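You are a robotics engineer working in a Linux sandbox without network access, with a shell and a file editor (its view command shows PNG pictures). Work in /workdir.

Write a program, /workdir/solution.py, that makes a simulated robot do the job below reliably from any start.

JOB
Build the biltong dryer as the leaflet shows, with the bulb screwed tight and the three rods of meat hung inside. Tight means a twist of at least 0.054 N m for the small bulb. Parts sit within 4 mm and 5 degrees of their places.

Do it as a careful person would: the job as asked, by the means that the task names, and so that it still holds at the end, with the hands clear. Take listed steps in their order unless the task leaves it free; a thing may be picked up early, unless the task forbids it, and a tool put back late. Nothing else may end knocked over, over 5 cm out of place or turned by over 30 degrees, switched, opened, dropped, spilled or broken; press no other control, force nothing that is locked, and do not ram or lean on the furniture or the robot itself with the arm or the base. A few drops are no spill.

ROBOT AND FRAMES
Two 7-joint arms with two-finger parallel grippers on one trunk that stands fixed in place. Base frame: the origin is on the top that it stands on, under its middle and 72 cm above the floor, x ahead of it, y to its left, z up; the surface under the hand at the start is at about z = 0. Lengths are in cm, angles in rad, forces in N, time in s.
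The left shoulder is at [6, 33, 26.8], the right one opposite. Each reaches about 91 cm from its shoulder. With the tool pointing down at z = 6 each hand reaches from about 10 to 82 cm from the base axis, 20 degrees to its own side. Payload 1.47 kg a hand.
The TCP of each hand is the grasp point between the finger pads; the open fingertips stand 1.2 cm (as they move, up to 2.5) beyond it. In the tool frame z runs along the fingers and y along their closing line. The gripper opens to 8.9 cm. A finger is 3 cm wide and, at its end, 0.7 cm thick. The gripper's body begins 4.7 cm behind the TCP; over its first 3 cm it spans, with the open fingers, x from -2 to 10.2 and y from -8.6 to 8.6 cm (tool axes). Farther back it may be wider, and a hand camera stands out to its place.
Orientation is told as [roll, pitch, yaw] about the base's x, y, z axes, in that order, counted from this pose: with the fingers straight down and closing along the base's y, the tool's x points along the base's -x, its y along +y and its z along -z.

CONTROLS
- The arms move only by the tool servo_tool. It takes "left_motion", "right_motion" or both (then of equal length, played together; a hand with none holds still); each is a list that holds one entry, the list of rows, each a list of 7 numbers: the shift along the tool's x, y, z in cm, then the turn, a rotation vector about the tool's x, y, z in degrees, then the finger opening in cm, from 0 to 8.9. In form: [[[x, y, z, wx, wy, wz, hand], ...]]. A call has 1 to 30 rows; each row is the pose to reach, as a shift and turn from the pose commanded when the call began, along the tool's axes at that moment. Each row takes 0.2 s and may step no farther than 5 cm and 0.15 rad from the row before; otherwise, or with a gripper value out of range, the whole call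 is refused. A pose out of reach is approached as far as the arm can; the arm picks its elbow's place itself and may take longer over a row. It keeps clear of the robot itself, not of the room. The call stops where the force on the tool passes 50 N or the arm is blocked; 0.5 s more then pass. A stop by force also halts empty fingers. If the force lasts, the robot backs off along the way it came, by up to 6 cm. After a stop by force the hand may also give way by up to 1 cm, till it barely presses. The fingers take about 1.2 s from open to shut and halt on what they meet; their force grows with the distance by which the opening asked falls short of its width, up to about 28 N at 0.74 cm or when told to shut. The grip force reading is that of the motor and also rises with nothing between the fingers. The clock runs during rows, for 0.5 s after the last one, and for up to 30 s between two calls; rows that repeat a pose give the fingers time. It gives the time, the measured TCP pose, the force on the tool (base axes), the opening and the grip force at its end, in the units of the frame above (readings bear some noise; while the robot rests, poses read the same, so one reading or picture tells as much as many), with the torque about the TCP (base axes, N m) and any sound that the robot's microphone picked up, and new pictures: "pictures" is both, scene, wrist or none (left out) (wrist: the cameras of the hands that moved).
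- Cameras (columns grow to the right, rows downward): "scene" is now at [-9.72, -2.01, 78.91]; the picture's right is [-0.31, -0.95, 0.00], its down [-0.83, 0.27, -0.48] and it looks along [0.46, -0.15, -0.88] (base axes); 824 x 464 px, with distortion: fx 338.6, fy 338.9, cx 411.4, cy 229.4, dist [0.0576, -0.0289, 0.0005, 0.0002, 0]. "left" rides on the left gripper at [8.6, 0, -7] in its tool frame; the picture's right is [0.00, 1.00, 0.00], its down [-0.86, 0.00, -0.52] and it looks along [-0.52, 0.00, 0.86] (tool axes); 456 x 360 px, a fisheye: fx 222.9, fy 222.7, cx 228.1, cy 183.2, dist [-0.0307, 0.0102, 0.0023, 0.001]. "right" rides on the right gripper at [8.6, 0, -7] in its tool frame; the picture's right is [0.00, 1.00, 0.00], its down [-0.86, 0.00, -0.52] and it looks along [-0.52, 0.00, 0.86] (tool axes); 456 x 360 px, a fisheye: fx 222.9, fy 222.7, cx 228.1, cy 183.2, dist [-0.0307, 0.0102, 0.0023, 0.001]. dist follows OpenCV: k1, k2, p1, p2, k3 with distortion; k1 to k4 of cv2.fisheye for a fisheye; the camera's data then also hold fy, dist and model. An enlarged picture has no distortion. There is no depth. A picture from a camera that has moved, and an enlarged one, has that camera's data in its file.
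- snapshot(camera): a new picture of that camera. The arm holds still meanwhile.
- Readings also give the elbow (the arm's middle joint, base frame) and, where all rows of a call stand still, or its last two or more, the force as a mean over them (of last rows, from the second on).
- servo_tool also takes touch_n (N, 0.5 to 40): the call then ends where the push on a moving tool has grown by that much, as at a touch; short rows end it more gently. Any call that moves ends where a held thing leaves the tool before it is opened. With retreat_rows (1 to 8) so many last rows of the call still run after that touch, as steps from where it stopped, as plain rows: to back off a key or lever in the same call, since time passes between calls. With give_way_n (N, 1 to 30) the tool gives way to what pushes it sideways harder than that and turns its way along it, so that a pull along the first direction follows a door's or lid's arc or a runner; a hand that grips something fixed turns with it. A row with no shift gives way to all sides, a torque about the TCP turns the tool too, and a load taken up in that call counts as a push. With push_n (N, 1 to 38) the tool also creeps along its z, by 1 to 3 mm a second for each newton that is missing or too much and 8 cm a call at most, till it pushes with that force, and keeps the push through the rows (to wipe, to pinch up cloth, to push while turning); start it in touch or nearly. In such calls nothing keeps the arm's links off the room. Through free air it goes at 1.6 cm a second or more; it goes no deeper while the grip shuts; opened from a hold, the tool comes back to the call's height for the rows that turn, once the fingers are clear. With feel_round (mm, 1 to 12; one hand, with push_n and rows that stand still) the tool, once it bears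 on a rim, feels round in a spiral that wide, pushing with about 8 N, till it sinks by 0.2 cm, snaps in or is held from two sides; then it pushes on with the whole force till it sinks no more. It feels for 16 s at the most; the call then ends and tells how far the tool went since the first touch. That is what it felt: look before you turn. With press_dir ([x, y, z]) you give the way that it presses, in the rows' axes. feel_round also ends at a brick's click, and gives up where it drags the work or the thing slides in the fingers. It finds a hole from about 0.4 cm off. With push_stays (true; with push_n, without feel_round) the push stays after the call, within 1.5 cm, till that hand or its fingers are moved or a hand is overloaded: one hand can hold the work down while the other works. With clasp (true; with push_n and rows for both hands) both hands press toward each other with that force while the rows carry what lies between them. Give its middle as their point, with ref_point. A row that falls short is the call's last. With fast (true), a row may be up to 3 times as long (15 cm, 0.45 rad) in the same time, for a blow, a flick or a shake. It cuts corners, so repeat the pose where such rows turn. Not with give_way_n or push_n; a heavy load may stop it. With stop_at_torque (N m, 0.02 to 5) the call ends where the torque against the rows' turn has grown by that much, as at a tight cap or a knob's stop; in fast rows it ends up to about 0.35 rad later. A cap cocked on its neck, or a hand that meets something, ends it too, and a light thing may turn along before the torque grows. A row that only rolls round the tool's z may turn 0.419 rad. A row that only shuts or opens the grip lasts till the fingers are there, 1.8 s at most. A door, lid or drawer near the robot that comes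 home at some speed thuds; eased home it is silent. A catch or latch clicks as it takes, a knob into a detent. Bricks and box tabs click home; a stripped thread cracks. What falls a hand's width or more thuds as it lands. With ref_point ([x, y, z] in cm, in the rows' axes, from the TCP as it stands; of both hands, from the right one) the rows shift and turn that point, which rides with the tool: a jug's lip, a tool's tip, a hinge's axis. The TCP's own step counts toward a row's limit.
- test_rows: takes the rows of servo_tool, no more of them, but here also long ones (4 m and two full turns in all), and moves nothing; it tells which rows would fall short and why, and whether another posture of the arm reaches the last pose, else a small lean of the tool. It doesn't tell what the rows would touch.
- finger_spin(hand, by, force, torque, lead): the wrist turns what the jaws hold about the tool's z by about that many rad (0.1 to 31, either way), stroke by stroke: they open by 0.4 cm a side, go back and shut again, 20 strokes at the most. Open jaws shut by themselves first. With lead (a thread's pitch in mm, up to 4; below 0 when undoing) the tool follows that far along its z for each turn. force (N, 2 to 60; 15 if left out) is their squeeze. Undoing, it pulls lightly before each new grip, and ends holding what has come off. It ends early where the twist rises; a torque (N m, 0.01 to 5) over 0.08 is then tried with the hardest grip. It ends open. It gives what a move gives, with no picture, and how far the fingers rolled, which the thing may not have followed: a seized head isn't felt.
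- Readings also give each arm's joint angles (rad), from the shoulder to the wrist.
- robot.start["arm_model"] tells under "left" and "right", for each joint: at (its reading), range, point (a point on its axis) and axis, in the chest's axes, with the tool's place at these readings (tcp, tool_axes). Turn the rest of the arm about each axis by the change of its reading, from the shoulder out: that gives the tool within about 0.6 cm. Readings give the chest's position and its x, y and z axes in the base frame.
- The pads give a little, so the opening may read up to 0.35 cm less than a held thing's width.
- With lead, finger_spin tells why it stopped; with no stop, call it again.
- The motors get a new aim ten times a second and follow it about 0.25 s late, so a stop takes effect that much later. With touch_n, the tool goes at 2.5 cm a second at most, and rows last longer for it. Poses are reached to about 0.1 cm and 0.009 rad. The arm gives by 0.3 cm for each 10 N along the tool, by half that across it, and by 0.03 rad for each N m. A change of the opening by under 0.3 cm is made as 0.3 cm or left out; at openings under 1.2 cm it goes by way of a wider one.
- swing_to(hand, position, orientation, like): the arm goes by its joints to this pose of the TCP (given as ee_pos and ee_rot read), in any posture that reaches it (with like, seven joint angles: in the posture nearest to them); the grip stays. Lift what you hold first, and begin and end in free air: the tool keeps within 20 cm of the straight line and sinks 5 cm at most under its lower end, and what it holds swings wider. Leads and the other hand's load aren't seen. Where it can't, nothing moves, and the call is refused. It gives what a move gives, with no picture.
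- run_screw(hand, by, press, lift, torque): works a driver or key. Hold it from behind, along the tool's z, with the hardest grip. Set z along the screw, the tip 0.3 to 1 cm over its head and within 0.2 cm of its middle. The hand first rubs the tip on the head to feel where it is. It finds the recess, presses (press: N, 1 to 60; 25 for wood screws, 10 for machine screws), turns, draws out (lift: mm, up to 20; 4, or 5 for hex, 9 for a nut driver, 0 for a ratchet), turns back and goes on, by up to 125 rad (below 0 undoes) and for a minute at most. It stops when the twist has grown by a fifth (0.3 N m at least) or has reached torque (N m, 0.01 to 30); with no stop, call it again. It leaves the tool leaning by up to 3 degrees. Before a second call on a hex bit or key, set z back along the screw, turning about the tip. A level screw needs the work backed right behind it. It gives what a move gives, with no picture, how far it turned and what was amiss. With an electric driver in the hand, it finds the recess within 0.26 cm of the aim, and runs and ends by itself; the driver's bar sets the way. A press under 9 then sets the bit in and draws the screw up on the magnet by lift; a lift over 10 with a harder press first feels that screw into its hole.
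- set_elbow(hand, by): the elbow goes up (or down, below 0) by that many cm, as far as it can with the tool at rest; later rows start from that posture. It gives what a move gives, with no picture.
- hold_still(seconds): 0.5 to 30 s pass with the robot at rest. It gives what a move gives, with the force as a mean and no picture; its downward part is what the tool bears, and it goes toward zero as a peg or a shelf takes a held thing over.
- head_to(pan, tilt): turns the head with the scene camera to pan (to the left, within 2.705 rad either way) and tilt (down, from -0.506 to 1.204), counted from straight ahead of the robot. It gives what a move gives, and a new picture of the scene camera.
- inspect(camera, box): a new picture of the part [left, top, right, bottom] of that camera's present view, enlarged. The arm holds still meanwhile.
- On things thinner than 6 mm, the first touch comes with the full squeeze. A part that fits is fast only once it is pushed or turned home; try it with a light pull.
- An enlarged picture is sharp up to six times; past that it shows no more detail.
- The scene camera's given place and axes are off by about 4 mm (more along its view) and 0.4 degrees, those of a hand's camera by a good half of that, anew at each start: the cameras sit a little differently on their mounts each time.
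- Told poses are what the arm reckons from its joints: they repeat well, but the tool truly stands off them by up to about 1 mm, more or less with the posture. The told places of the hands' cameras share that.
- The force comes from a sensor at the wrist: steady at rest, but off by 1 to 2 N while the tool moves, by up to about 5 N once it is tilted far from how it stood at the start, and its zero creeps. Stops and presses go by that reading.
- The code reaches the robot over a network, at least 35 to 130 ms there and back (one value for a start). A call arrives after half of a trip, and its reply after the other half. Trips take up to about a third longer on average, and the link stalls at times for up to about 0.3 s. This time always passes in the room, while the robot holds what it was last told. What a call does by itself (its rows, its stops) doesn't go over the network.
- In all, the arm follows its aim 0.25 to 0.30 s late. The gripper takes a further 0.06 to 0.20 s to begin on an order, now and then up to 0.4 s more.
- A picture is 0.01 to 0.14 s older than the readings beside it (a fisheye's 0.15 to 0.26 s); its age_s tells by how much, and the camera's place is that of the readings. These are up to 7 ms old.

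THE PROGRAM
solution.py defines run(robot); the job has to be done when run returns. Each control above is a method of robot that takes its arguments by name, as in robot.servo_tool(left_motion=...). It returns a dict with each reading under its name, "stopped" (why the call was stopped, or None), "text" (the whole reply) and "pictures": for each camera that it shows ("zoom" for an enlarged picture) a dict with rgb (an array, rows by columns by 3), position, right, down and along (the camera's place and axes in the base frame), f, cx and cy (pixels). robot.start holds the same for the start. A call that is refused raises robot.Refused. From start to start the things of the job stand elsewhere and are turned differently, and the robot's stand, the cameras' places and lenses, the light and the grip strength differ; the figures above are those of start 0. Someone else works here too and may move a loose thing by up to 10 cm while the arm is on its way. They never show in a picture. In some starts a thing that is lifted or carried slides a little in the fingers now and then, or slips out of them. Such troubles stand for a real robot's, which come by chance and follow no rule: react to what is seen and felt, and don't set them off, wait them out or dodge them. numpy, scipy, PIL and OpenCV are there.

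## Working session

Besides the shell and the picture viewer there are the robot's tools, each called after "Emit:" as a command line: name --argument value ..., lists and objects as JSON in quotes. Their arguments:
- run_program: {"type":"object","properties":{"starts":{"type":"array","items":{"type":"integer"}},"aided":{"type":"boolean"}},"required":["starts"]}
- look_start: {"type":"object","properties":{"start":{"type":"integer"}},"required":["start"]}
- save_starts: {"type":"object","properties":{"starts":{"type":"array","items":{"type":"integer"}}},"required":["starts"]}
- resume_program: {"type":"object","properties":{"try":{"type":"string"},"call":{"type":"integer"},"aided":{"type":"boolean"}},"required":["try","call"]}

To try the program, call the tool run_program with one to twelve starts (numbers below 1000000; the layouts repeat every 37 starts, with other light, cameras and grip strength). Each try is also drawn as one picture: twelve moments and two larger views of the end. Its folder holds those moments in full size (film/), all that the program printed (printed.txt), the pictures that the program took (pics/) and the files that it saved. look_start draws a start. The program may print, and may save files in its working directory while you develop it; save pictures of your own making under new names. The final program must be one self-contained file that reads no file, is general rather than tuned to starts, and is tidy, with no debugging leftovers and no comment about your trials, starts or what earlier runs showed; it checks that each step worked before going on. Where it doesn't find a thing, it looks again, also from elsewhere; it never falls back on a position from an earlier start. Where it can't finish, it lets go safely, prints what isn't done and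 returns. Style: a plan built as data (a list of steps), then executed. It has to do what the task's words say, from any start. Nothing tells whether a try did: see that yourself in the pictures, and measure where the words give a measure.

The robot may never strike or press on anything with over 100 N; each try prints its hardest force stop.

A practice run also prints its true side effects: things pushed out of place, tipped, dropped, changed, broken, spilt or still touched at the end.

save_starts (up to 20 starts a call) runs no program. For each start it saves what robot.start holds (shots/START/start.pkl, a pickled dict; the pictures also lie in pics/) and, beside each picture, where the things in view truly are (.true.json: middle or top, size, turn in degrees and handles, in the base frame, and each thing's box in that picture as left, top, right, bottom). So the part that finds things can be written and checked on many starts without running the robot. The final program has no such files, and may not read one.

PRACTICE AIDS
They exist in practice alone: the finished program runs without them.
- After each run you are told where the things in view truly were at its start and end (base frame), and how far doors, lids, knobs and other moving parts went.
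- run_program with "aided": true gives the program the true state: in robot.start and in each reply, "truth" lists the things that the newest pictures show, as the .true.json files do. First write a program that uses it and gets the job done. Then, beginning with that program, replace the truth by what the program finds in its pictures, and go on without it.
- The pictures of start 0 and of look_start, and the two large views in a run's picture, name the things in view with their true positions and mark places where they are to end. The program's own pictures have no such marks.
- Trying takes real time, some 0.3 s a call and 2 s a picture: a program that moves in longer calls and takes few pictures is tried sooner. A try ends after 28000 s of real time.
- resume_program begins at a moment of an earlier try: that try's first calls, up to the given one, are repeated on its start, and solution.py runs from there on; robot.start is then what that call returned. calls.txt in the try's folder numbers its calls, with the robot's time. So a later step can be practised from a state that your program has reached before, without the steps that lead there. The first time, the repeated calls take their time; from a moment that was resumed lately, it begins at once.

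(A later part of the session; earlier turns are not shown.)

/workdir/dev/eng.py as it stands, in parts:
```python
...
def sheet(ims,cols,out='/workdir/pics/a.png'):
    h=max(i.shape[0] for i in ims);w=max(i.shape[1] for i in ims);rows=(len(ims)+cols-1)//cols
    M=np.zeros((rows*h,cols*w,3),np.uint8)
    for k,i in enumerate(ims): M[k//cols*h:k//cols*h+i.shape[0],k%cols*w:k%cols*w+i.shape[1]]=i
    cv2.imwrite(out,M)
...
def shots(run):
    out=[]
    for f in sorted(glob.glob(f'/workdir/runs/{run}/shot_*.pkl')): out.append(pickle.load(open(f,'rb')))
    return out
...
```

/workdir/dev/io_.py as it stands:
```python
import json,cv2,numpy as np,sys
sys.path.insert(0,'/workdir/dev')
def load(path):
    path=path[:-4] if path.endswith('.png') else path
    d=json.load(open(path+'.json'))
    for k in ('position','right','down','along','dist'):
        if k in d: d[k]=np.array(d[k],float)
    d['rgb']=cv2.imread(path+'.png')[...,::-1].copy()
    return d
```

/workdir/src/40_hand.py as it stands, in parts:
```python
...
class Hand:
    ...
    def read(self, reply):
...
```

```bash
cd /workdir && cat src/40_hand.py src/45_kinds.py src/50_bench.py
```

```text
# ---------------------------------------------------------------- cameras and arms

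class Camera:
    def __init__(self, robot, name, doubt):
        self.robot, self.name = robot, name
        self.mount = Estimate(np.eye(4), doubt)
        self.lens = Picture(robot.start['pictures'][name], self.mount)
        self.told = self.lens.told

    def box_round(self, points):
        """The box of the present view that holds the points."""
        rows, columns = self.lens.rgb.shape[:2]
        size = np.array([columns, rows])
        pixels = np.clip(self.lens.pixels(apply(inverse(self.told @ self.mount.pose), points)), 0, size)
        half = np.maximum(np.ptp(pixels, axis=0) / 2, size / 12)
        middle = np.clip((pixels.min(axis=0) + pixels.max(axis=0)) / 2, half, size - half)
        return [int(value) for value in (*(middle - half), *(middle + half))]

    def take(self, points=None, screens=(), slack=None):
        """A picture of the whole view, or one enlarged round the points."""
        if points is None:
            data = self.robot.snapshot(camera=self.name)['pictures'][self.name]
        else:
            data = self.robot.inspect(camera=self.name, box=self.box_round(points))['pictures']['zoom']
        return Picture(data, self.mount, slack, screens)


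class Hand:
    """One arm with its gripper. Its aim is the pose last commanded, its pose the one measured."""

    def __init__(self, robot, side):
        self.robot, self.side = robot, side
        self.outward = 1 if side == 'left' else -1
        self.shoulder = np.array([6.0, 33.0 * self.outward])
        self.camera = Camera(robot, side, (0.25, 0.25, 0.3, 0.005, 0.005, 0.005))
        self.camera_place = inverse(self.told_pose(robot.start)) @ self.camera.told
        self.opening = OPEN
        self.read(robot.start)
        self.aim = self.pose

    def told_pose(self, reply):
        rotation = Rotation.from_euler('xyz', reply[self.side + '_ee_rot']).as_matrix()
        return make_pose(reply[self.side + '_ee_pos'], rotation) @ DOWN

    def read(self, reply):
        self.reply = reply
        self.pose = self.told_pose(reply)
        self.camera.told = self.pose @ self.camera_place
        self.force = np.array(reply[self.side + '_contact_force'])
        self.torque = np.array(reply[self.side + '_ft_torque'])
        self.width = reply[self.side + '_grip_width']
        self.joints = reply[self.side + '_joint angles']
        self.elbow = np.array(reply[self.side + '_elbow'])

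    def placed(self):
        return [(self.pose, solid) for solid in gripper_solids(round(float(np.clip(self.width, 0, OPEN)), 1))]

    def arm(self):
        """The hand and its forearm as solids."""
        cube = np.array(list(itertools.product((-6, 6), repeat=3)))
        forearm = Solid(np.vstack([cube + self.elbow, cube + apply(self.pose, (0, 0, -25))]))
        return self.placed() + [(np.eye(4), forearm)]

    def motion(self, poses):
        rows, last = [], np.zeros(3)
        for pose in poses:
            change = difference(self.aim, pose)
            last = min(change[3:], change[3:] - 2 * PI * unit(change[3:]), key=lambda vector: np.linalg.norm(vector - last))
            rows.append([*map(float, change[:3]), *map(float, np.degrees(last)), float(self.opening)])
        return {self.side + '_motion': [rows]}

    def follow(self, poses, **options):
        """Moves through the poses; returns whether nothing stopped the hand."""
        for first in range(0, len(poses), 30):
            batch = poses[first:first + 30]
            self.read(self.robot.servo_tool(**self.motion(batch), **options))
            error = difference(batch[-1], self.pose)
            stopped = self.reply['stopped'] or any('out of reach' in key for key in self.reply)
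            strayed = np.linalg.norm(error[:3]) > 0.15 or np.linalg.norm(error[3:]) > 0.01
            self.aim = self.pose if stopped or strayed else nudged(batch[-1], 0.3 * error)
            if stopped:
                return False
        return True

    def line(self, goal, step=3.0, **options):
        return self.follow(straight(self.aim, goal, step), **options)

    def grip(self, opening):
        self.opening = opening
        self.follow([self.aim])

    def polar(self, pose):
        """Bearing and radius from the shoulder, height, the wrist's roll and the two leans."""
        x, y = pose[:2, 3] - self.shoulder
        bearing, yaw = math.atan2(y, x), heading(pose @ inverse(DOWN))
        leans = rotvec(pose @ inverse(DOWN) @ turn(z=-yaw))[:2]
        return np.array([bearing, math.hypot(x, y), pose[2, 3], (yaw - bearing) % (2 * PI), *leans])

    def sweep(self, start, goal):
        """Poses round the shoulder from start to goal that never roll the wrist through its stop."""
        first, last = self.polar(start), self.polar(goal)
        if distance(start, shift(0, 0, start[2, 3] - self.aim[2, 3]) @ self.aim) < 1:
            roll = PI + self.outward * self.joints[6]
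            first[3] = roll + wrap(first[3] - roll)
        span = last - first
        count = max(1, math.ceil(max(math.hypot(span[0] * max(first[1], last[1]), span[1], span[2]) / 4.0,
                                     math.hypot(span[0] + span[3], span[4], span[5]) / 0.13)))
        poses = []
        for bearing, radius, z, roll, lean_x, lean_y in first + np.outer(np.arange(1, count + 1) / count, span):
            place = self.shoulder + radius * np.array([math.cos(bearing), math.sin(bearing)])
            poses.append(shift(*place, z) @ turn(lean_x, lean_y) @ turn(z=bearing + roll) @ DOWN)
        return poses

    def way(self, start, goal, height):
        """Straight up to at least the height, round the shoulder, and straight down."""
        above_start, above_goal = (shift(z=max(0.0, height - pose[2, 3])) @ pose for pose in (start, goal))
        rise = straight(start, above_start, 4.0) + [above_start] if start[2, 3] < height else []
        fall = [above_goal] + straight(above_goal, goal, 4.0) if goal[2, 3] < height else []
        return rise + self.sweep(above_start, above_goal) + fall

    def reaches(self, poses):
        picks = np.unique(np.linspace(0, len(poses) - 1, 30).round().astype(int))
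        reply = self.robot.test_rows(**self.motion([poses[k] for k in picks]))
        if 'every row is in reach' not in reply['text']: print('   no reach:', str([v for k, v in reply.items() if 'short' in k])[:150])  #DBG
        return 'every row is in reach' in reply['text']


def viewing_pose(target, bearing, elevation, reach):
    """The tool's pose that puts its camera on that bearing and elevation from the target, clear of the fingers."""
    eye = np.add(target, reach * np.array([math.cos(bearing) * math.cos(elevation),
                                           math.sin(bearing) * math.cos(elevation), math.sin(elevation)]))
    return shift(*eye) @ tool_pose((0, 0, 0), bearing + PI, elevation - 1.25) @ shift(-8.6, 0, 7)

# ---------------------------------------------------------------- kinds of things

FLAT = (1, 1, 0.05, 0.002, 0.002, 0.05)
LOOSE = (1, 1, 0.4, 0.12, 0.12, 0.1)
SEATED = (0.4, 0.4, 0.15, 0.02, 0.02, 0.02)


@dataclass(eq=False)
class Kind:
    """turns is how often the shape repeats in a full turn (0: round); a holder has contents, with their poses in it."""
    name: str
    shape: Shape
    turns: int
    doubt: tuple
    floor: float = 0.0
    contents: tuple = ()


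BASE = Kind('base', base_shape(), 2, FLAT)
BULB = Kind('bulb', bulb_shape(), 0, SEATED)
GUARD = Kind('guard', guard_shape(), 0, LOOSE, MAT / 2)
DISH = Kind('dish', dish_shape(), 2, LOOSE, MAT / 2)
BOARD = Kind('end board', board_shape(), 1, SEATED)
PANE = Kind('pane', pane_shape(), 2, SEATED)
ROD = Kind('rod', rod_shape(), 2, (0.4, 0.4, 0.15, 0.02, 0, 0.02))
LID = Kind('lid', lid_shape(), 2, (1, 1, 0.4, 0.04, 0.04, 0.1), MAT)
FAN = Kind('fan', fan_shape(), 0, LOOSE, MAT / 2)
LEAFLET = Kind('leaflet', leaflet_shape(), 1, FLAT)
RACK = Kind('rack', rack_shape(), 1, FLAT, contents=(
    (BULB, shift(-4.4, -4.0, 0.8)), (PANE, shift(1.0, 0, MAT)), (PANE, shift(5.2, 0, MAT)),
    (BOARD, shift(9.6, 0, MAT)), (BOARD, shift(14.2, 0, MAT))))
STAND = Kind('rod stand', stand_shape(), 1, FLAT, contents=tuple((ROD, shift(x, 0, 3.6)) for x in (5.0, 9.2, 13.4)))


class Thing(Body):
    def __init__(self, kind, pose):
        super().__init__(kind.shape, pose)
        self.kind = kind
        self.built_in = False

    def doubt(self, spread):
        super().doubt(spread)
        if spread is not FIXED and not self.kind.turns:
            self.spread[5] = 0

    @property
    def corners(self):
        return apply(self.pose, self.shape.corners)

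# ---------------------------------------------------------------- the bench: what stands where

TABLE = ((-2, 72), (-78, 78))
SAFE_HEIGHT = 31.0
WANTED = (RACK, STAND, LID, LEAFLET, FAN, DISH, DISH, GUARD)
SLACK = (0.04, 0.04, 0.04, 0.001, 0.001, 0.001)


class GiveUp(Exception):
    pass


def robot_mounts():
    shape = Shape()
    for x, y, radius, height in ((6, 33, 5.0, 34), (6, -33, 5.0, 34), (0, 0, 5.0, 80)):
        shape.lathe((6.5, 0), (6.5, 1.2), frame=shift(x, y))
        shape.lathe((radius, 1.2), (radius, height), frame=shift(x, y))
    return Body(shape, np.eye(4))


class Bench:
    def __init__(self, robot):
        self.robot = robot
        self.hands = [Hand(robot, 'left'), Hand(robot, 'right')]
        self.scene = Camera(robot, 'scene', (0.5, 0.5, 1.0, 0.008, 0.008, 0.008))
        self.mounts = robot_mounts()
        self.things = []

    def all(self, kind):
        return [thing for thing in self.things if thing.kind is kind]

    @property
    def base(self):
        return self.all(BASE)[0]

    def scenery(self, *without):
        return [self.mounts] + [thing for thing in self.things if thing not in without]

    def take(self, camera, points=None):
        return camera.take(points, [entry for hand in self.hands for entry in hand.placed()])

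    def obstacles(self, hand, *without):
        """All that the hand has to keep clear of. The wall may be right behind the outermost thing on the right."""
        placed = [entry for body in self.scenery(*without) for entry in body.placed()]
        placed += [entry for other in self.hands if other is not hand for entry in other.arm()]
        placed.append((np.eye(4), block(200, 200, -10, 0)))
        for stand in self.all(STAND):
            placed.append((np.eye(4), block(200, 10, 0, 100, y=stand.pose[1, 3] - 27.5)))
        return as_obstacles(placed)

    def visit(self, hand, goal):
        """Takes the empty hand to a pose, over everything. Returns whether it got there."""
        way = hand.way(hand.aim, goal, SAFE_HEIGHT)
        free = clearance(gripper_skin(OPEN), way[1:], self.obstacles(hand)) > 1.0
        if not free: print('   visit not free')  #DBG
        return free and hand.reaches(way) and hand.follow(way)

    def view(self, hand, offset, bearing, elevation, reach):
        """Goes to look at a place given from the base's middle; both are told for the left hand, mirrored for the right."""
        target = self.base.pose[:3, 3] + np.multiply(offset, (1, hand.outward, 1))
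        return self.visit(hand, viewing_pose(target, bearing * hand.outward, elevation, reach))

    def park(self, hand):
        """Puts the hand aside, where its camera has the base in view."""
        if not any(self.view(hand, (0, 0, 8), bearing, 0.6, reach) for bearing, reach in ((1.1, 54), (1.0, 56), (1.2, 52))):
            raise GiveUp(f'the {hand.side} hand cannot get out of the way')

    def overlaps(self, body):
        others = as_obstacles([entry for other in self.scenery() for entry in other.placed()])
        points = body.shape.skin[body.shape.skin[:, 2] > 0.6 * body.shape.skin[:, 2].max()]
        footprint = np.vstack([points * (1, 1, share) + (0, 0, 0.8) for share in (0.2, 0.6, 1.0)])
        return clearance(footprint, [body.pose], others, 0.0) < -0.05

    def discover(self, kind, pictures, area=TABLE):
        """Adds the best match for a thing of that kind that stands clear of all known ones. Returns it, or None."""
        shape = Shape()
        for member, pose in ((kind, np.eye(4)), *kind.contents):
            shape.include(member.shape, pose)
        matches = []
        for score, pose in search(shape, pictures, area, kind.floor, kind.turns, 10):
            thing = Thing(kind, pose)
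            if score < 0.05 or len(matches) == 3:
                break
            if not self.overlaps(thing):
                thing.shape = shape
                thing.doubt(kind.doubt)
                adjust([thing], pictures, self.scenery(), WIDE)
                thing.shape = kind.shape
                matches.append((score * support(thing, pictures, self.scenery())[0], thing))
                print('   cand', kind.name, '%.2f %.2f' % (score, matches[-1][0] / score), where(thing.pose))  #DBG
        rating, thing = max(matches, key=lambda match: match[0], default=(0, None))
        if rating < 0.04:
            return None
        thing.doubt(FIXED)
        self.things += [thing] + [Thing(member, thing.pose @ pose) for member, pose in kind.contents]
        return thing

    def missing(self):
        kinds = list(WANTED)
        for thing in self.things:
            if thing.kind in kinds:
                kinds.remove(thing.kind)
        return kinds

    def find_base(self):
        overview = self.take(self.scene)
        if not self.discover(BASE, [self.hold_mount(overview)], ((10, 60), (-45, 45))):
            raise GiveUp('the base is nowhere to be seen')

    def hold_mount(self, picture):
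        picture.mount = Estimate(picture.mount.pose)
        return picture

    def calibrate(self, pictures):
        """Finds how the cameras sit on their mounts, from their views of the base."""
        base = self.base
        for picture in pictures:
            seen = Thing(BASE, base.pose)
            seen.doubt(FLAT)
            view = self.hold_mount(copy.copy(picture))
            locate(seen, [view], (1.5, 1.5, 0, 0, 0, 0))
            picture.slack = Estimate(np.eye(4), SLACK)
            picture.slack.pose = inverse(picture.told) @ base.pose @ inverse(seen.pose) @ picture.told
        base.doubt(FLAT)
        adjust([base], pictures, (), (0.2, 0.15) + NEAR)
        print('calib', where(base.pose), [('%.2f' % support(base, [p])[0], np.abs(difference(np.eye(4), p.slack.pose)[:3]).max().round(2).item()) for p in pictures])  #DBG
        base.doubt(FIXED)
        for camera in (self.scene, *(hand.camera for hand in self.hands)):
            camera.mount.doubt(FIXED)
            print('  mount', camera.name, difference(np.eye(4), camera.mount.pose) * [1, 1, 1, 100, 100, 100])  #DBG

    def survey(self):
        self.find_base()
        close, wide = [], []
        self.park(self.hands[1])
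        for hand in self.hands:
            for offset, bearing, elevation, reach in SURVEY_VIEWS:
                if self.view(hand, offset, bearing, elevation, reach):
                    if reach < 35:
                        close.append(self.take(hand.camera, self.base.corners))
                    else:
                        wide.append(self.take(hand.camera))
            self.park(hand)
            close.append(self.take(hand.camera, self.base.corners))
        close.append(self.take(self.scene, self.base.corners))
        wide.append(self.take(self.scene))
        self.calibrate(close)
        for kind in self.missing():
            self.discover(kind, wide)


SURVEY_VIEWS = (((0, 0, 2), -1.3, 1.1, 32), ((0, 27, 0), -PI / 2, 1.15, 41), ((20, 36, 0), 0, 1.2, 41),
                ((-2, 38, 0), PI / 2, 1.3, 41), ((0, 0, 2), 1.3, 1.0, 32))
```

```bash
cd /workdir && cat dev/y.sh dev/spy.py dev/eng.py dev/t6.py; tail -40 solution.py; cat tab.txt | head -50
```

```text
#!/bin/bash
# experiment build: y.sh < body
cd /workdir; cat src/*.py dev/spy.py - > solution.py; python3 -m py_compile solution.py


import pickle as _pickle
_LOG = []
_take = Camera.take
def _spy_take(self, points=None, screens=(), slack=None):
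    p = _take(self, points, screens, slack)
    _LOG.append(dict(camera=self.name, data={k: v for k, v in p.data.items()}, tag=_TAG[0], mount=self.mount.pose.copy(),
                     hands={h.side: (h.pose.copy(), h.width) for h in _HANDS}))
    with open('shot_%03d.pkl' % len(_LOG), 'wb') as f: _pickle.dump(_LOG[-1], f)
    p.number = len(_LOG)
    return p
Camera.take = _spy_take
_HANDS = []; _TAG = ['']
_init = Hand.__init__
def _spy_init(self, *a):
    _init(self, *a); _HANDS[:] = [h for h in _HANDS if h.side != self.side] + [self]
Hand.__init__ = _spy_init
np.set_printoptions(precision=3, suppress=True, linewidth=200)
def say(h, tag=''):
    r = h.reply; s = h.side
    print(tag, r['time_s'], r[s + '_ee_pos'], r[s + '_ee_rot'], 'F', r[s + '_contact_force'], 'T', r[s + '_ft_torque'], 'w', h.width, 'elb', r[s + '_elbow'], 'j7', h.joints[6], (r['stopped'] or '')[:60],
          [k for k in r if 'reach' in k] or '')
def where(p): return '(%.2f %.2f %.2f y%.1f t%.1f)' % (*p[:3, 3], math.degrees(heading(p)), math.degrees(tilt(p)))
import sys,glob,json
sys.path.insert(0,'/workdir/dev')
from io_ import load
for f in sorted(glob.glob('/workdir/src/*.py')): exec(compile(open(f).read(),f,'exec'))
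np.set_printoptions(precision=3,suppress=True,linewidth=160)
def overlay(bodies,pic,sc=2,scenery=()):
    im=cv2.resize(pic.rgb.astype(np.uint8)[...,::-1],None,fx=sc,fy=sc,interpolation=cv2.INTER_CUBIC)
    for t in traces(bodies,[pic],scenery):
        o,s,_=t.match(0.)
        for p,sp,oo,ss,n in zip(t.pixels,t.span,o,s,t.noise):
            col=(0,255,0) if abs(oo)<1.6*n and ss>.35 else (0,0,255)
            a,b=[tuple(int(v) for v in (((p+k*sp)+.5)*sc-.5)*16) for k in(-.25,.25)]
            cv2.line(im,a,b,col,1,cv2.LINE_AA,4)
    return im
def outline(im,pic,placed,sc,col=(0,255,255)):
    for pose,s in placed:
        P=apply(pose,s.facets.reshape(-1,3))
        if (apply(inverse(pic.pose),P)[:,2]<.5).any(): continue
        px=((pic.project(P)+.5)*sc-.5)
        cv2.polylines(im,[cv2.convexHull(np.clip(px,-5000,5000).astype(np.int32))],True,col,1,cv2.LINE_AA)
    return im
def sheet(ims,cols,out='/workdir/pics/a.png'):
    h=max(i.shape[0] for i in ims);w=max(i.shape[1] for i in ims);rows=(len(ims)+cols-1)//cols
    M=np.zeros((rows*h,cols*w,3),np.uint8)
    for k,i in enumerate(ims): M[k//cols*h:k//cols*h+i.shape[0],k%cols*w:k%cols*w+i.shape[1]]=i
    cv2.imwrite(out,M)
import pickle
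def shots(run):
    out=[]
    for f in sorted(glob.glob(f'/workdir/runs/{run}/shot_*.pkl')): out.append(pickle.load(open(f,'rb')))
    return out
def screens_of(s): return [(p,so) for p,w in s['hands'].values() for so in gripper_solids(round(float(np.clip(w,0,OPEN)),1))]
def pic_of(s,mount=None,slack=None): return Picture(s['data'],mount or Estimate(s['mount']),slack,screens_of(s))
def rectify(p,frame,z,hx,hy,res=20,grid=2):
    xs=np.arange(hx,-hx,-1/res);ys=np.arange(hy,-hy,-1/res)
    G=np.stack(np.broadcast_arrays(xs[:,None],ys[None,:],z),-1)
    px=p.project(apply(frame,G)).astype(np.float32)
    im=cv2.remap(p.rgb.astype(np.uint8)[...,::-1].copy(),px,None,cv2.INTER_CUBIC)
    for x in np.arange(-int(hx/grid)*grid,hx,grid):
        r=int((hx-x)*res);cv2.line(im,(0,r),(8,r),(0,255,255),1);cv2.putText(im,'%g'%x,(9,r+4),0,.35,(0,255,255))
        for y in np.arange(-int(hy/grid)*grid,hy,grid): cv2.circle(im,(int((hy-y)*res),r),1,(0,255,255),-1)
    for y in np.arange(-int(hy/grid)*grid,hy,grid):
        c=int((hy-y)*res);cv2.putText(im,'%g'%y,(c-8,10),0,.35,(0,255,255))
    return im
def truth(start):
    T={}
    for c in('scene','left','right'):
        for t in json.load(open(f'/workdir/shots/{start%37}/pics/000_{c}.true.json'))['things']: T[t['name'],tuple(t['centre'])]=t
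    return list(T.values())
def true_poses(start,name):
    return [shift(t['centre'][0],t['centre'][1],t['centre'][2]-t['size'][2]/2)@turn(z=math.radians(t['yaw']+(180 if 'board' in name else 90))) for t in sorted(truth(start),key=lambda t:t['centre']) if name in t['name']]
def where(p): return '(%.2f %.2f %.2f y%.1f t%.1f)' % (*p[:3, 3], math.degrees(heading(p)), math.degrees(tilt(p)))
exec(open('/workdir/dev/eng.py').read())
import time
class Rb: pass
st=int(sys.argv[1]); r=Rb(); r.start=pickle.load(open(f'/workdir/shots/{st}/start.pkl','rb'))
b=Bench(r); S=shots('013_start%d'%st); cams={'scene':b.scene,'left':b.hands[0].camera,'right':b.hands[1].camera}
b.take=lambda c,p=None: Picture(r.start['pictures']['scene'],b.scene.mount)
b.find_base()
mk=lambda s:pic_of(s,cams[s['camera']].mount)
b.calibrate([mk(s) for s in S[:1]+S[4:] if s['tag'][:4] in('cali','park')])
wide=[mk(s) for s in S if s['tag'][:4]=='surv']+[b.take(0)]
for k in b.missing(): t=time.time(); b.discover(k,wide); print(k.name,round(time.time()-t,1))
sheet([overlay(b.things,p,1.4) for p in wide[:-1]],3)
                        wide.append(self.take(hand.camera))
            self.park(hand)
            close.append(self.take(hand.camera, self.base.corners))
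        close.append(self.take(self.scene, self.base.corners))
        wide.append(self.take(self.scene))
        self.calibrate(close)
        for kind in self.missing():
            self.discover(kind, wide)


SURVEY_VIEWS = (((0, 0, 2), -1.3, 1.1, 32), ((0, 27, 0), -PI / 2, 1.15, 41), ((20, 36, 0), 0, 1.2, 41),
                ((-2, 38, 0), PI / 2, 1.3, 41), ((0, 0, 2), 1.3, 1.0, 32))


import pickle as _pickle
_LOG = []
_take = Camera.take
def _spy_take(self, points=None, screens=(), slack=None):
    p = _take(self, points, screens, slack)
    _LOG.append(dict(camera=self.name, data={k: v for k, v in p.data.items()}, tag=_TAG[0], mount=self.mount.pose.copy(),
                     hands={h.side: (h.pose.copy(), h.width) for h in _HANDS}))
    with open('shot_%03d.pkl' % len(_LOG), 'wb') as f: _pickle.dump(_LOG[-1], f)
    p.number = len(_LOG)
    return p
Camera.take = _spy_take
_HANDS = []; _TAG = ['']
_init = Hand.__init__
def _spy_init(self, *a):
    _init(self, *a); _HANDS[:] = [h for h in _HANDS if h.side != self.side] + [self]
Hand.__init__ = _spy_init
np.set_printoptions(precision=3, suppress=True, linewidth=200)
def say(h, tag=''):
    r = h.reply; s = h.side
    print(tag, r['time_s'], r[s + '_ee_pos'], r[s + '_ee_rot'], 'F', r[s + '_contact_force'], 'T', r[s + '_ft_torque'], 'w', h.width, 'elb', r[s + '_elbow'], 'j7', h.joints[6], (r['stopped'] or '')[:60],
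          [k for k in r if 'reach' in k] or '')
def where(p): return '(%.2f %.2f %.2f y%.1f t%.1f)' % (*p[:3, 3], math.degrees(heading(p)), math.degrees(tilt(p)))
def run(robot):
    b=Bench(robot); b.survey()
    for t in b.things: print(t.kind.name,where(t.pose))
    say(b.hands[0]);say(b.hands[1])
biltong dryer leaflet
   0 [53.3, -14.1, 13.3] [42.0, 19.3, 26.5] -89.0 0 [0.0, 26.5] 
   1 [55.7, -14.8, 13.3] [42.0, 19.3, 26.5] -87.0 0 [0.0, 26.5] 
   2 [48.5, -8.5, 13.3] [42.0, 19.3, 26.5] -90.0 0 [0.0, 26.5] 
   3 [54.0, -15.0, 13.3] [42.0, 19.3, 26.5] -87.0 0 [0.0, 26.5] 
   4 [54.5, -14.7, 13.3] [42.0, 19.3, 26.5] -90.0 0 [0.0, 26.5] 
   5 [53.5, -8.5, 13.3] [42.0, 19.3, 26.5] -90.0 0 [0.0, 26.5] 
   6 [47.6, -18.5, 13.3] [42.0, 19.3, 26.5] -90.0 0 [0.0, 26.5] 
   7 [47.8, -13.7, 13.3] [42.0, 19.3, 26.5] -91.0 0 [0.0, 26.5] 
   8 [52.9, -13.0, 13.3] [42.0, 19.3, 26.5] -88.0 0 [0.0, 26.5] 
   9 [56.0, 1.3, 13.3] [42.0, 19.3, 26.5] -87.0 0 [0.0, 26.5] 
   10 [53.5, -13.5, 13.3] [42.0, 19.3, 26.5] -90.0 0 [0.0, 26.5] 
   11 [53.5, -13.5, 13.3] [42.0, 19.3, 26.5] -90.0 0 [0.0, 26.5] 
   12 [49.9, -8.4, 13.3] [42.0, 19.3, 26.5] -89.0 0 [0.0, 26.5] 
   13 [55.9, -12.3, 13.3] [42.0, 19.3, 26.5] -88.0 0 [0.0, 26.5] 
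   14 [53.5, 6.5, 13.3] [42.0, 19.3, 26.5] -90.0 0 [0.0, 26.5] 
   15 [54.9, -4.3, 13.3] [42.0, 19.3, 26.5] -90.0 0 [0.0, 26.5] 
   16 [55.4, -9.4, 13.3] [42.0, 19.3, 26.5] -91.0 0 [0.0, 26.5] 
   17 [48.5, 1.5, 13.3] [42.0, 19.3, 26.5] -90.0 0 [0.0, 26.5] 
   18 [51.4, 10.4, 13.3] [42.0, 19.3, 26.5] -98.0 0 [0.0, 26.5] 
   19 [54.1, -13.3, 13.3] [42.0, 19.3, 26.5] -91.0 0 [0.0, 26.5] 
   20 [53.8, -3.4, 13.3] [42.0, 19.3, 26.5] -90.0 0 [0.0, 26.5] 
   21 [54.4, -14.4, 13.3] [42.0, 19.3, 26.5] -91.0 0 [0.0, 26.5] 
   22 [53.5, -13.5, 13.3] [42.0, 19.3, 26.5] -90.0 0 [0.0, 26.5] 
   23 [53.6, -3.8, 13.3] [42.0, 19.3, 26.5] -88.0 0 [0.0, 26.5] 
   24 [54.6, -3.7, 13.3] [42.0, 19.3, 26.5] -90.0 0 [0.0, 26.5] 
   25 [53.5, -3.5, 13.3] [42.0, 19.3, 26.5] -90.0 0 [0.0, 26.5] 
   26 [48.2, -8.6, 13.3] [42.0, 19.3, 26.5] -90.0 0 [0.0, 26.5] 
   27 [54.8, -3.0, 13.3] [42.0, 19.3, 26.5] -89.0 0 [0.0, 26.5] 
   28 [54.9, -14.3, 13.3] [42.0, 19.3, 26.5] -95.0 0 [0.0, 26.5] 
   29 [53.1, -13.7, 13.3] [42.0, 19.3, 26.5] -89.0 0 [0.0, 26.5] 
   30 [53.9, -3.4, 13.3] [42.0, 19.3, 26.5] -89.0 0 [0.0, 26.5] 
   31 [53.5, -13.5, 13.3] [42.0, 19.3, 26.5] -90.0 0 [0.0, 26.5] 
   32 [53.5, -13.5, 13.3] [42.0, 19.3, 26.5] -90.0 0 [0.0, 26.5] 
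   33 [48.5, -8.5, 13.3] [42.0, 19.3, 26.5] -90.0 0 [0.0, 26.5] 
   34 [53.5, -8.5, 13.3] [42.0, 19.3, 26.5] -90.0 0 [0.0, 26.5] 
   35 [50.2, -19.0, 13.3] [42.0, 19.3, 26.5] -87.0 0 [0.0, 26.5] 
   36 [53.5, 6.5, 13.3] [42.0, 19.3, 26.5] -90.0 0 [0.0, 26.5] 
bulb guard
   0 [14.9, 19.5, 3.3] [5.1, 5.1, 6.6] 173.0 0 [0.0, 6.6] 
   1 [61.7, 23.4, 3.3] [5.1, 5.1, 6.6] -132.0 0 [0.0, 6.6] 
   2 [56.9, 26.6, 3.3] [5.1, 5.1, 6.6] 130.0 0 [0.0, 6.6] 
   3 [11.3, 20.9, 3.3] [5.1, 5.1, 6.6] -50.0 0 [0.0, 6.6] 
   4 [61.0, 15.8, 3.3] [5.1, 5.1, 6.6] -131.0 0 [0.0, 6.6] 
   5 [33.3, 17.0, 4.0] [5.1, 5.1, 6.6] -90.0 0 [0.7, 7.3] 
   6 [28.3, 7.0, 4.0] [5.1, 5.1, 6.6] -90.0 0 [0.7, 7.3] 
   7 [22.1, 15.4, 4.0] [5.1, 5.1, 6.6] -73.0 0 [0.7, 7.3] 
   8 [33.2, 14.0, 4.0] [5.1, 5.1, 6.6] -93.0 0 [0.7, 7.3] 
   9 [34.1, 28.4, 4.0] [5.1, 5.1, 6.6] -90.0 0 [0.7, 7.3] 
   10 [38.0, 5.7, 3.3] [5.1, 5.1, 6.6] -14.0 0 [0.0, 6.6] 
```

```bash
cd /workdir; ls runs; cat runs/013_start18/printed.txt | head -60
```

```text
002_start1
004_start0
005_start0
006_start0
007_start0
008_start0
009_start34
010_start30
011_start30
012_start30
013_start18
013_start2
013_start30
park 4.1 [42.7, 41.19, 38.14] [-0.004, -0.649, -2.042] F [0.8, -0.4, 0.9] T [0.12, 0.07, -0.09] w 8.89 elb [12.7, 36.0, 55.71] j7 0.681  
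park UNREACHABLE
calib0 7.3 [29.41, 18.36, 24.19] [-0.004, -0.252, -1.841] F [0.3, -0.2, 0.6] T [0.04, 0.04, -0.01] w 8.89 elb [-10.8, 31.7, 51.39] j7 1.381  
calib1 UNREACHABLE
calib2 UNREACHABLE
survey0 13.9 [29.47, 29.94, 31.29] [-0.002, -0.098, 1.571] F [-0.6, -0.3, 0.0] T [0.04, -0.1, -0.01] w 8.89 elb [-8.7, 45.4, 49.6] j7 -1.096  
survey1 20.2 [29.5, 57.73, 31.93] [0.002, 0.0, -1.566] F [0.2, -0.3, -0.2] T [0.04, 0.02, 0.0] w 8.89 elb [-4.11, 31.41, 54.8] j7 0.944  
survey2 23.5 [55.41, 47.41, 31.65] [0.0, -0.052, -3.142] F [0.2, 0.3, 0.4] T [-0.04, 0.02, 0.0] w 8.89 elb [16.01, 34.59, 54.79] j7 -0.312  
park 26.2 [42.65, 41.15, 38.09] [-0.002, -0.653, -2.042] F [0.6, -0.6, 1.2] T [0.16, 0.04, -0.08] w 8.89 elb [12.79, 35.69, 55.71] j7 0.672  
calib0 UNREACHABLE
calib1 28.8 [27.14, 11.39, 25.41] [-0.002, 0.053, -0.002] F [-0.4, -0.3, 0.4] T [0.05, -0.04, -0.01] w 8.89 elb [9.71, -26.51, 55.58] j7 -2.04  
calib2 33.7 [28.79, 16.21, 24.9] [-0.002, -0.15, -1.838] F [0.0, -0.4, 0.7] T [0.07, 0.01, -0.01] w 8.89 elb [12.8, -19.3, 52.3] j7 -0.134  
survey0 37.0 [29.46, -11.62, 30.89] [0.002, -0.152, -1.572] F [0.0, -0.1, 0.3] T [0.02, 0.01, 0.0] w 8.89 elb [1.2, -39.8, 55.39] j7 -0.703  
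survey1 40.7 [47.85, -24.6, 31.81] [0.0, -0.002, 3.138] F [0.1, -0.1, 0.0] T [0.02, 0.02, -0.01] w 8.89 elb [6.3, -34.39, 56.49] j7 0.244  
park 43.4 [42.63, -18.4, 38.1] [-0.003, -0.651, 2.047] F [-0.2, -0.3, 0.5] T [0.0, -0.02, -0.03] w 8.89 elb [7.11, -34.39, 56.52] j7 1.152  
```

View /workdir/start0/pics/000_scene.png

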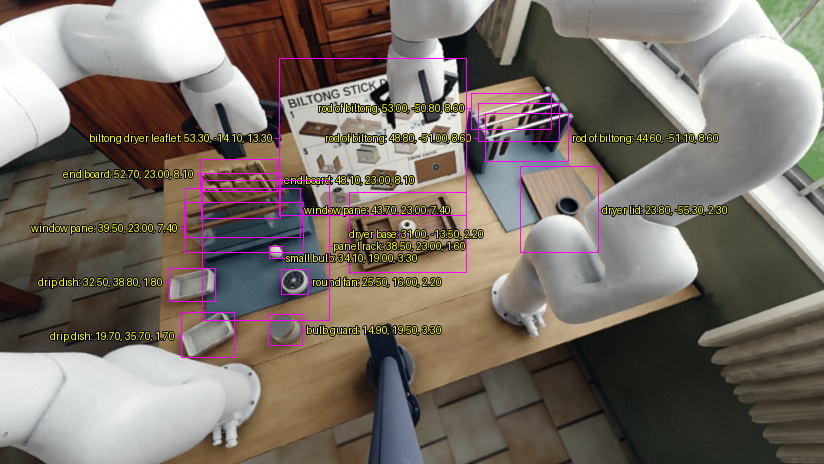

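Emit:
run_program --starts '[0,1]'

```text
start 0: the program ran to its end; ended at 51 s after 39 calls; force stops 0; side effects: none; picture: runs/014_start0/film.png
truly, at the start (base frame, cm): dryer base middle [31.0, -13.5, 2.2], turned -90.0 degrees; bulb guard middle [14.9, 19.5, 3.3], turned 173.0 degrees; drip dish middle [19.7, 35.7, 1.7], turned -165.0 degrees; end board middle [48.1, 23.0, 8.1], turned 180.0 degrees; window pane middle [39.5, 23.0, 7.4], turned -90.0 degrees; drip dish middle [32.5, 38.8, 1.8], turned 174.0 degrees; end board middle [52.7, 23.0, 8.1], turned 180.0 degrees; window pane middle [43.7, 23.0, 7.4], turned -90.0 degrees; rod of biltong middle [44.6, -51.1, 8.6], turned -88.0 degrees; rod of biltong middle [48.8, -51.0, 8.6], turned -88.0 degrees; rod of biltong middle [53.0, -50.8, 8.6], turned -88.0 degrees; dryer lid middle [23.8, -55.3, 2.3], turned -5.0 degrees; round fan middle [25.5, 16.0, 2.2], turned -90.0 degrees; small bulb middle [34.1, 19.0, 3.3], turned -90.0 degrees; biltong dryer leaflet middle [53.3, -14.1, 13.3], turned -89.0 degrees; panel rack middle [38.5, 23.0, 1.6], turned -90.0 degrees
truly, at the end (base frame, cm): dryer base middle [31.0, -13.5, 2.2], turned -90.0 degrees; bulb guard middle [14.9, 19.5, 3.3], turned 173.0 degrees; drip dish middle [19.7, 35.7, 1.7], turned -165.0 degrees; end board middle [48.1, 23.0, 8.1], turned 180.0 degrees; window pane middle [39.5, 23.0, 7.4], turned -90.0 degrees; drip dish middle [32.5, 38.8, 1.8], turned 174.0 degrees; end board middle [52.7, 23.0, 8.1], turned 180.0 degrees; window pane middle [43.7, 23.0, 7.4], turned -90.0 degrees; rod of biltong middle [44.6, -51.1, 8.6], turned -88.0 degrees; rod of biltong middle [48.8, -51.0, 8.6],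 turned -88.0 degrees; rod of biltong middle [53.0, -50.8, 8.6], turned -88.0 degrees; dryer lid middle [23.8, -55.3, 2.3], turned -5.0 degrees; round fan middle [25.5, 16.0, 2.2], turned -90.0 degrees; small bulb middle [34.1, 19.0, 3.3], turned -90.0 degrees; rod stand middle [39.6, -51.3, 7.1], turned -88.0 degrees; panel rack middle [38.5, 23.0, 1.6], turned -90.0 degrees
.00 (50.00 28.00 0.00 y89.3 t0.0)
   visit not free
calib (31.30 -13.49 0.01 y-0.0 t0.1) [('0.87', 0.01), ('0.85', 0.01), ('0.83', 0.03), ('0.90', 0.05), ('0.93', 0.03), ('0.95', 0.0)]
  mount scene [-0.268 -0.031 -0.17  -0.037 -0.18   0.735]
  mount left [-0.081  0.138 -0.099  0.173 -0.054 -0.075]
  mount right [-0.236  0.255  0.157  0.232  0.084 -0.044]
   cand rack 0.31 0.44 (38.58 22.95 -0.14 y-0.3 t0.1)
   cand rack 0.11 0.33 (34.39 22.92 -0.14 y-0.5 t0.1)
   cand rack 0.11 0.32 (44.87 22.82 -0.12 y179.5 t0.1)
   cand rod stand 0.24 0.41 (39.70 -51.34 -0.03 y1.9 t0.1)
   cand rod stand 0.19 0.31 (58.10 -50.72 -0.04 y-177.9 t0.1)
   cand rod stand 0.13 0.29 (35.55 -51.43 -0.00 y1.7 t0.0)
   cand lid 0.28 0.51 (23.81 -55.36 0.73 y85.1 t0.4)
   cand lid 0.18 0.31 (25.65 16.16 0.68 y1.3 t1.1)
   cand lid 0.09 0.32 (65.19 59.46 0.54 y177.4 t2.1)
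   cand leaflet 0.29 0.34 (54.94 -12.08 0.00 y0.2 t0.0)
   cand leaflet 0.29 0.28 (54.98 -15.70 0.01 y0.3 t0.0)
   cand leaflet 0.25 0.30 (54.87 -7.26 -0.01 y-0.1 t0.0)
   cand fan 0.49 0.48 (25.84 15.62 0.30 y0.0 t11.2)
   cand fan 0.14 0.33 (32.94 39.71 0.39 y-0.1 t10.7)
   cand fan 0.13 0.29 (20.73 33.76 0.20 y0.0 t2.0)
   cand dish 0.31 0.50 (32.55 39.09 -0.02 y85.6 t2.7)
   cand dish 0.29 0.49 (19.80 35.92 -0.01 y108.4 t2.2)
   cand dish 0.14 0.51 (67.75 71.34 0.40 y-2.6 t3.9)
   cand dish 0.29 0.49 (19.80 35.92 -0.01 y108.4 t2.2)
   cand dish 0.14 0.51 (67.75 71.34 0.40 y-2.6 t3.9)
   cand dish 0.13 0.42 (38.92 73.84 0.57 y52.3 t2.3)
   cand guard 0.33 0.57 (14.92 19.39 -0.35 y-0.0 t0.7)
   cand guard 0.13 0.43 (70.85 56.57 0.34 y0.0 t5.2)
base (31.30 -13.49 0.01 y-0.0 t0.1)
rack (38.58 22.95 -0.14 y-0.3 t0.1)
bulb (34.16 18.98 0.66 y-0.3 t0.1)
pane (39.58 22.95 0.56 y-0.3 t0.1)
pane (43.78 22.92 0.55 y-0.3 t0.1)
end board (48.18 22.90 0.55 y-0.3 t0.1)
end board (52.78 22.87 0.55 y-0.3 t0.1)
rod stand (39.70 -51.34 -0.03 y1.9 t0.1)
rod (44.70 -51.17 3.57 y1.9 t0.1)
rod (48.90 -51.03 3.57 y1.9 t0.1)
rod (53.09 -50.89 3.56 y1.9 t0.1)
lid (23.81 -55.36 0.73 y85.1 t0.4)
leaflet (54.94 -12.08 0.00 y0.2 t0.0)
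fan (25.84 15.62 0.30 y0.0 t11.2)
dish (32.55 39.09 -0.02 y85.6 t2.7)
dish (19.80 35.92 -0.01 y108.4 t2.2)
guard (14.92 19.39 -0.35 y-0.0 t0.7)
 28.3 [46.33, 15.95, 38.16] [0.002, -0.653, -2.044] F [0.4, 0.1, 0.5] T [0.05, 0.0, -0.02] w 8.88 elb [10.98, 32.72, 56.2] j7 1.168  
 50.9 [46.35, -43.81, 38.2] [-0.003, -0.648, 2.045] F [0.2, 0.2, 1.1] T [-0.08, 0.02, 0.03] w 8.88 elb [19.99, -33.9, 53.1] j7 0.497

start 1: the program ran to its end; ended at 53 s after 42 calls; force stops 0; side effects: none; picture: runs/014_start1/film.png
truly, at the start (base frame, cm): dryer base middle [31.0, -13.5, 2.2], turned -90.0 degrees; bulb guard middle [61.7, 23.4, 3.3], turned -132.0 degrees; drip dish middle [26.2, 39.8, 1.7], turned -177.0 degrees; end board middle [48.1, 23.0, 8.1], turned 180.0 degrees; window pane middle [39.5, 23.0, 7.4], turned -90.0 degrees; drip dish middle [27.6, 29.1, 2.0], turned 97.0 degrees; end board middle [52.7, 23.0, 8.1], turned 180.0 degrees; window pane middle [43.7, 23.0, 7.4], turned -90.0 degrees; rod of biltong middle [36.4, -54.1, 8.6], turned -89.0 degrees; rod of biltong middle [40.6, -54.0, 8.6], turned -89.0 degrees; rod of biltong middle [44.8, -53.9, 8.6], turned -89.0 degrees; dryer lid middle [16.5, -60.1, 2.3], turned -23.0 degrees; round fan middle [18.9, 16.8, 1.5], turned 45.0 degrees; small bulb middle [34.1, 19.0, 3.3], turned -90.0 degrees; biltong dryer leaflet middle [55.7, -14.8, 13.3], turned -87.0 degrees; panel rack middle [38.5, 23.0, 1.6], turned -90.0 degrees
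truly, at the end (base frame, cm): dryer base middle [31.0, -13.5, 2.2], turned -90.0 degrees; bulb guard middle [61.7, 23.4, 3.3], turned -132.0 degrees; drip dish middle [26.2, 39.8, 1.7], turned -177.0 degrees; end board middle [48.1, 23.0, 8.1], turned 180.0 degrees; window pane middle [39.5, 23.0, 7.4], turned -90.0 degrees; drip dish middle [27.6, 29.1, 2.0], turned 97.0 degrees; end board middle [52.7, 23.0, 8.1], turned 180.0 degrees; window pane middle [43.7, 23.0, 7.4], turned -90.0 degrees; rod of biltong middle [36.4, -54.1, 8.6], turned -89.0 degrees; rod of biltong middle [40.6, -54.0, 8.6], turned -89.0 degrees; rod of biltong middle [44.8, -53.9, 8.6], turned -89.0 degrees; dryer lid middle [16.5, -60.1, 2.3], turned -23.0 degrees; round fan middle [18.9, 16.8, 1.5], turned 45.0 degrees; small bulb middle [34.1, 19.0, 3.3], turned -90.0 degrees; panel rack middle [38.5, 23.0, 1.6], turned -90.0 degrees; rod stand middle [31.4, -54.2, 7.1], turned -89.0 degrees
   cand base 0.31 0.65 (30.43 -13.94 -0.00 y0.3 t0.0)
   cand base 0.08 0.29 (26.08 36.06 0.00 y9.8 t0.0)
   cand base 0.07 0.18 (17.31 17.06 0.00 y88.3 t0.0)
calib (31.16 -13.62 0.02 y0.1 t0.1) [('0.91', 0.01), ('0.88', 0.04), ('0.87', 0.02), ('0.86', 0.02), ('0.91', 0.05), ('0.96', 0.04), ('0.96', 0.0)]
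  mount scene [-0.324 -0.421  0.7    0.188 -0.127  0.144]
  mount left [-0.052 -0.064 -0.432 -0.198  0.121  0.119]
  mount right [-0.473  0.175  0.047  0.315 -0.481 -0.161]
   cand rack 0.31 0.52 (38.44 23.04 -0.14 y-0.0 t0.1)
   cand rack 0.11 0.36 (34.04 23.06 -0.20 y-0.2 t0.1)
   cand rack 0.11 0.33 (44.49 23.01 -0.28 y-179.9 t0.1)
   cand rod stand 0.24 0.43 (31.36 -54.36 0.01 y1.2 t0.2)
   cand rod stand 0.22 0.33 (49.76 -53.97 0.00 y-178.8 t0.1)
   cand rod stand 0.11 0.29 (27.17 -54.16 0.04 y0.8 t0.1)
   cand lid 0.31 0.52 (16.44 -60.23 0.85 y67.1 t0.3)
   cand lid 0.18 0.24 (18.98 16.56 0.20 y30.8 t0.1)
   cand lid 0.12 0.33 (29.80 21.89 0.60 y0.1 t0.6)
   cand leaflet 0.31 0.33 (57.59 -15.16 0.02 y1.9 t0.0)
   cand leaflet 0.31 0.27 (57.69 -16.65 0.01 y2.6 t0.0)
   cand leaflet 0.30 0.30 (56.76 -13.05 0.00 y5.0 t0.0)
   cand fan 0.48 0.50 (18.36 16.78 0.09 y-0.0 t5.6)
   cand fan 0.18 0.34 (25.19 29.34 0.33 y0.0 t6.1)
   cand fan 0.15 0.25 (26.23 41.00 0.81 y-0.0 t6.3)
   cand dish 0.44 0.53 (27.39 29.42 0.42 y6.9 t2.7)
   cand dish 0.39 0.53 (26.12 39.64 0.51 y93.9 t5.8)
   cand dish 0.17 0.40 (26.38 36.56 0.54 y92.8 t3.4)
   cand dish 0.39 0.53 (26.11 39.64 0.51 y93.9 t5.7)
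   cand dish 0.17 0.40 (26.43 36.55 0.69 y94.3 t9.1)
   cand dish 0.12 0.33 (27.61 41.46 0.34 y0.9 t4.7)
base (31.16 -13.62 0.02 y0.1 t0.1)
rack (38.44 23.04 -0.14 y-0.0 t0.1)
bulb (34.04 19.04 0.66 y-0.0 t0.1)
pane (39.44 23.04 0.55 y-0.0 t0.1)
pane (43.64 23.03 0.55 y-0.0 t0.1)
end board (48.04 23.03 0.54 y-0.0 t0.1)
end board (52.64 23.02 0.54 y-0.0 t0.1)
rod stand (31.36 -54.36 0.01 y1.2 t0.2)
rod (36.36 -54.24 3.61 y1.2 t0.2)
rod (40.56 -54.16 3.61 y1.2 t0.2)
rod (44.76 -54.07 3.61 y1.2 t0.2)
lid (16.44 -60.23 0.85 y67.1 t0.3)
leaflet (57.59 -15.16 0.02 y1.9 t0.0)
fan (18.36 16.78 0.09 y-0.0 t5.6)
dish (27.39 29.42 0.42 y6.9 t2.7)
dish (26.11 39.64 0.51 y93.9 t5.7)
 30.7 [45.63, 15.89, 38.11] [0.0, -0.651, -2.04] F [0.1, 0.0, -0.9] T [-0.01, 0.04, -0.01] w 8.88 elb [10.19, 33.2, 56.29] j7 1.183  
 52.8 [45.65, -43.75, 38.08] [-0.002, -0.649, 2.046] F [0.8, 0.2, -0.5] T [0.02, 0.08, 0.05] w 8.88 elb [18.81, -34.3, 53.6] j7 0.518
```

```bash
cd /workdir && cat > dev/t7.py <<'E'
exec(open('/workdir/dev/eng.py').read())
S=shots(sys.argv[1]); 
sel=[int(a) for a in sys.argv[2:]] or range(1,len(S)+1)
ims=[]
for k in sel:
    s=S[k-1]; im=s['data']['rgb'][...,::-1].copy()
    im=cv2.resize(im,None,fx=456/im.shape[1],fy=456/im.shape[1],interpolation=cv2.INTER_AREA)
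    cv2.putText(im,'%d %s %s'%(k,s['camera'],s['tag']),(4,14),0,.45,(0,255,255)); ims.append(im)
sheet(ims,4)
E
python3 dev/t7.py 014_start1
```

```text
(no output)
```

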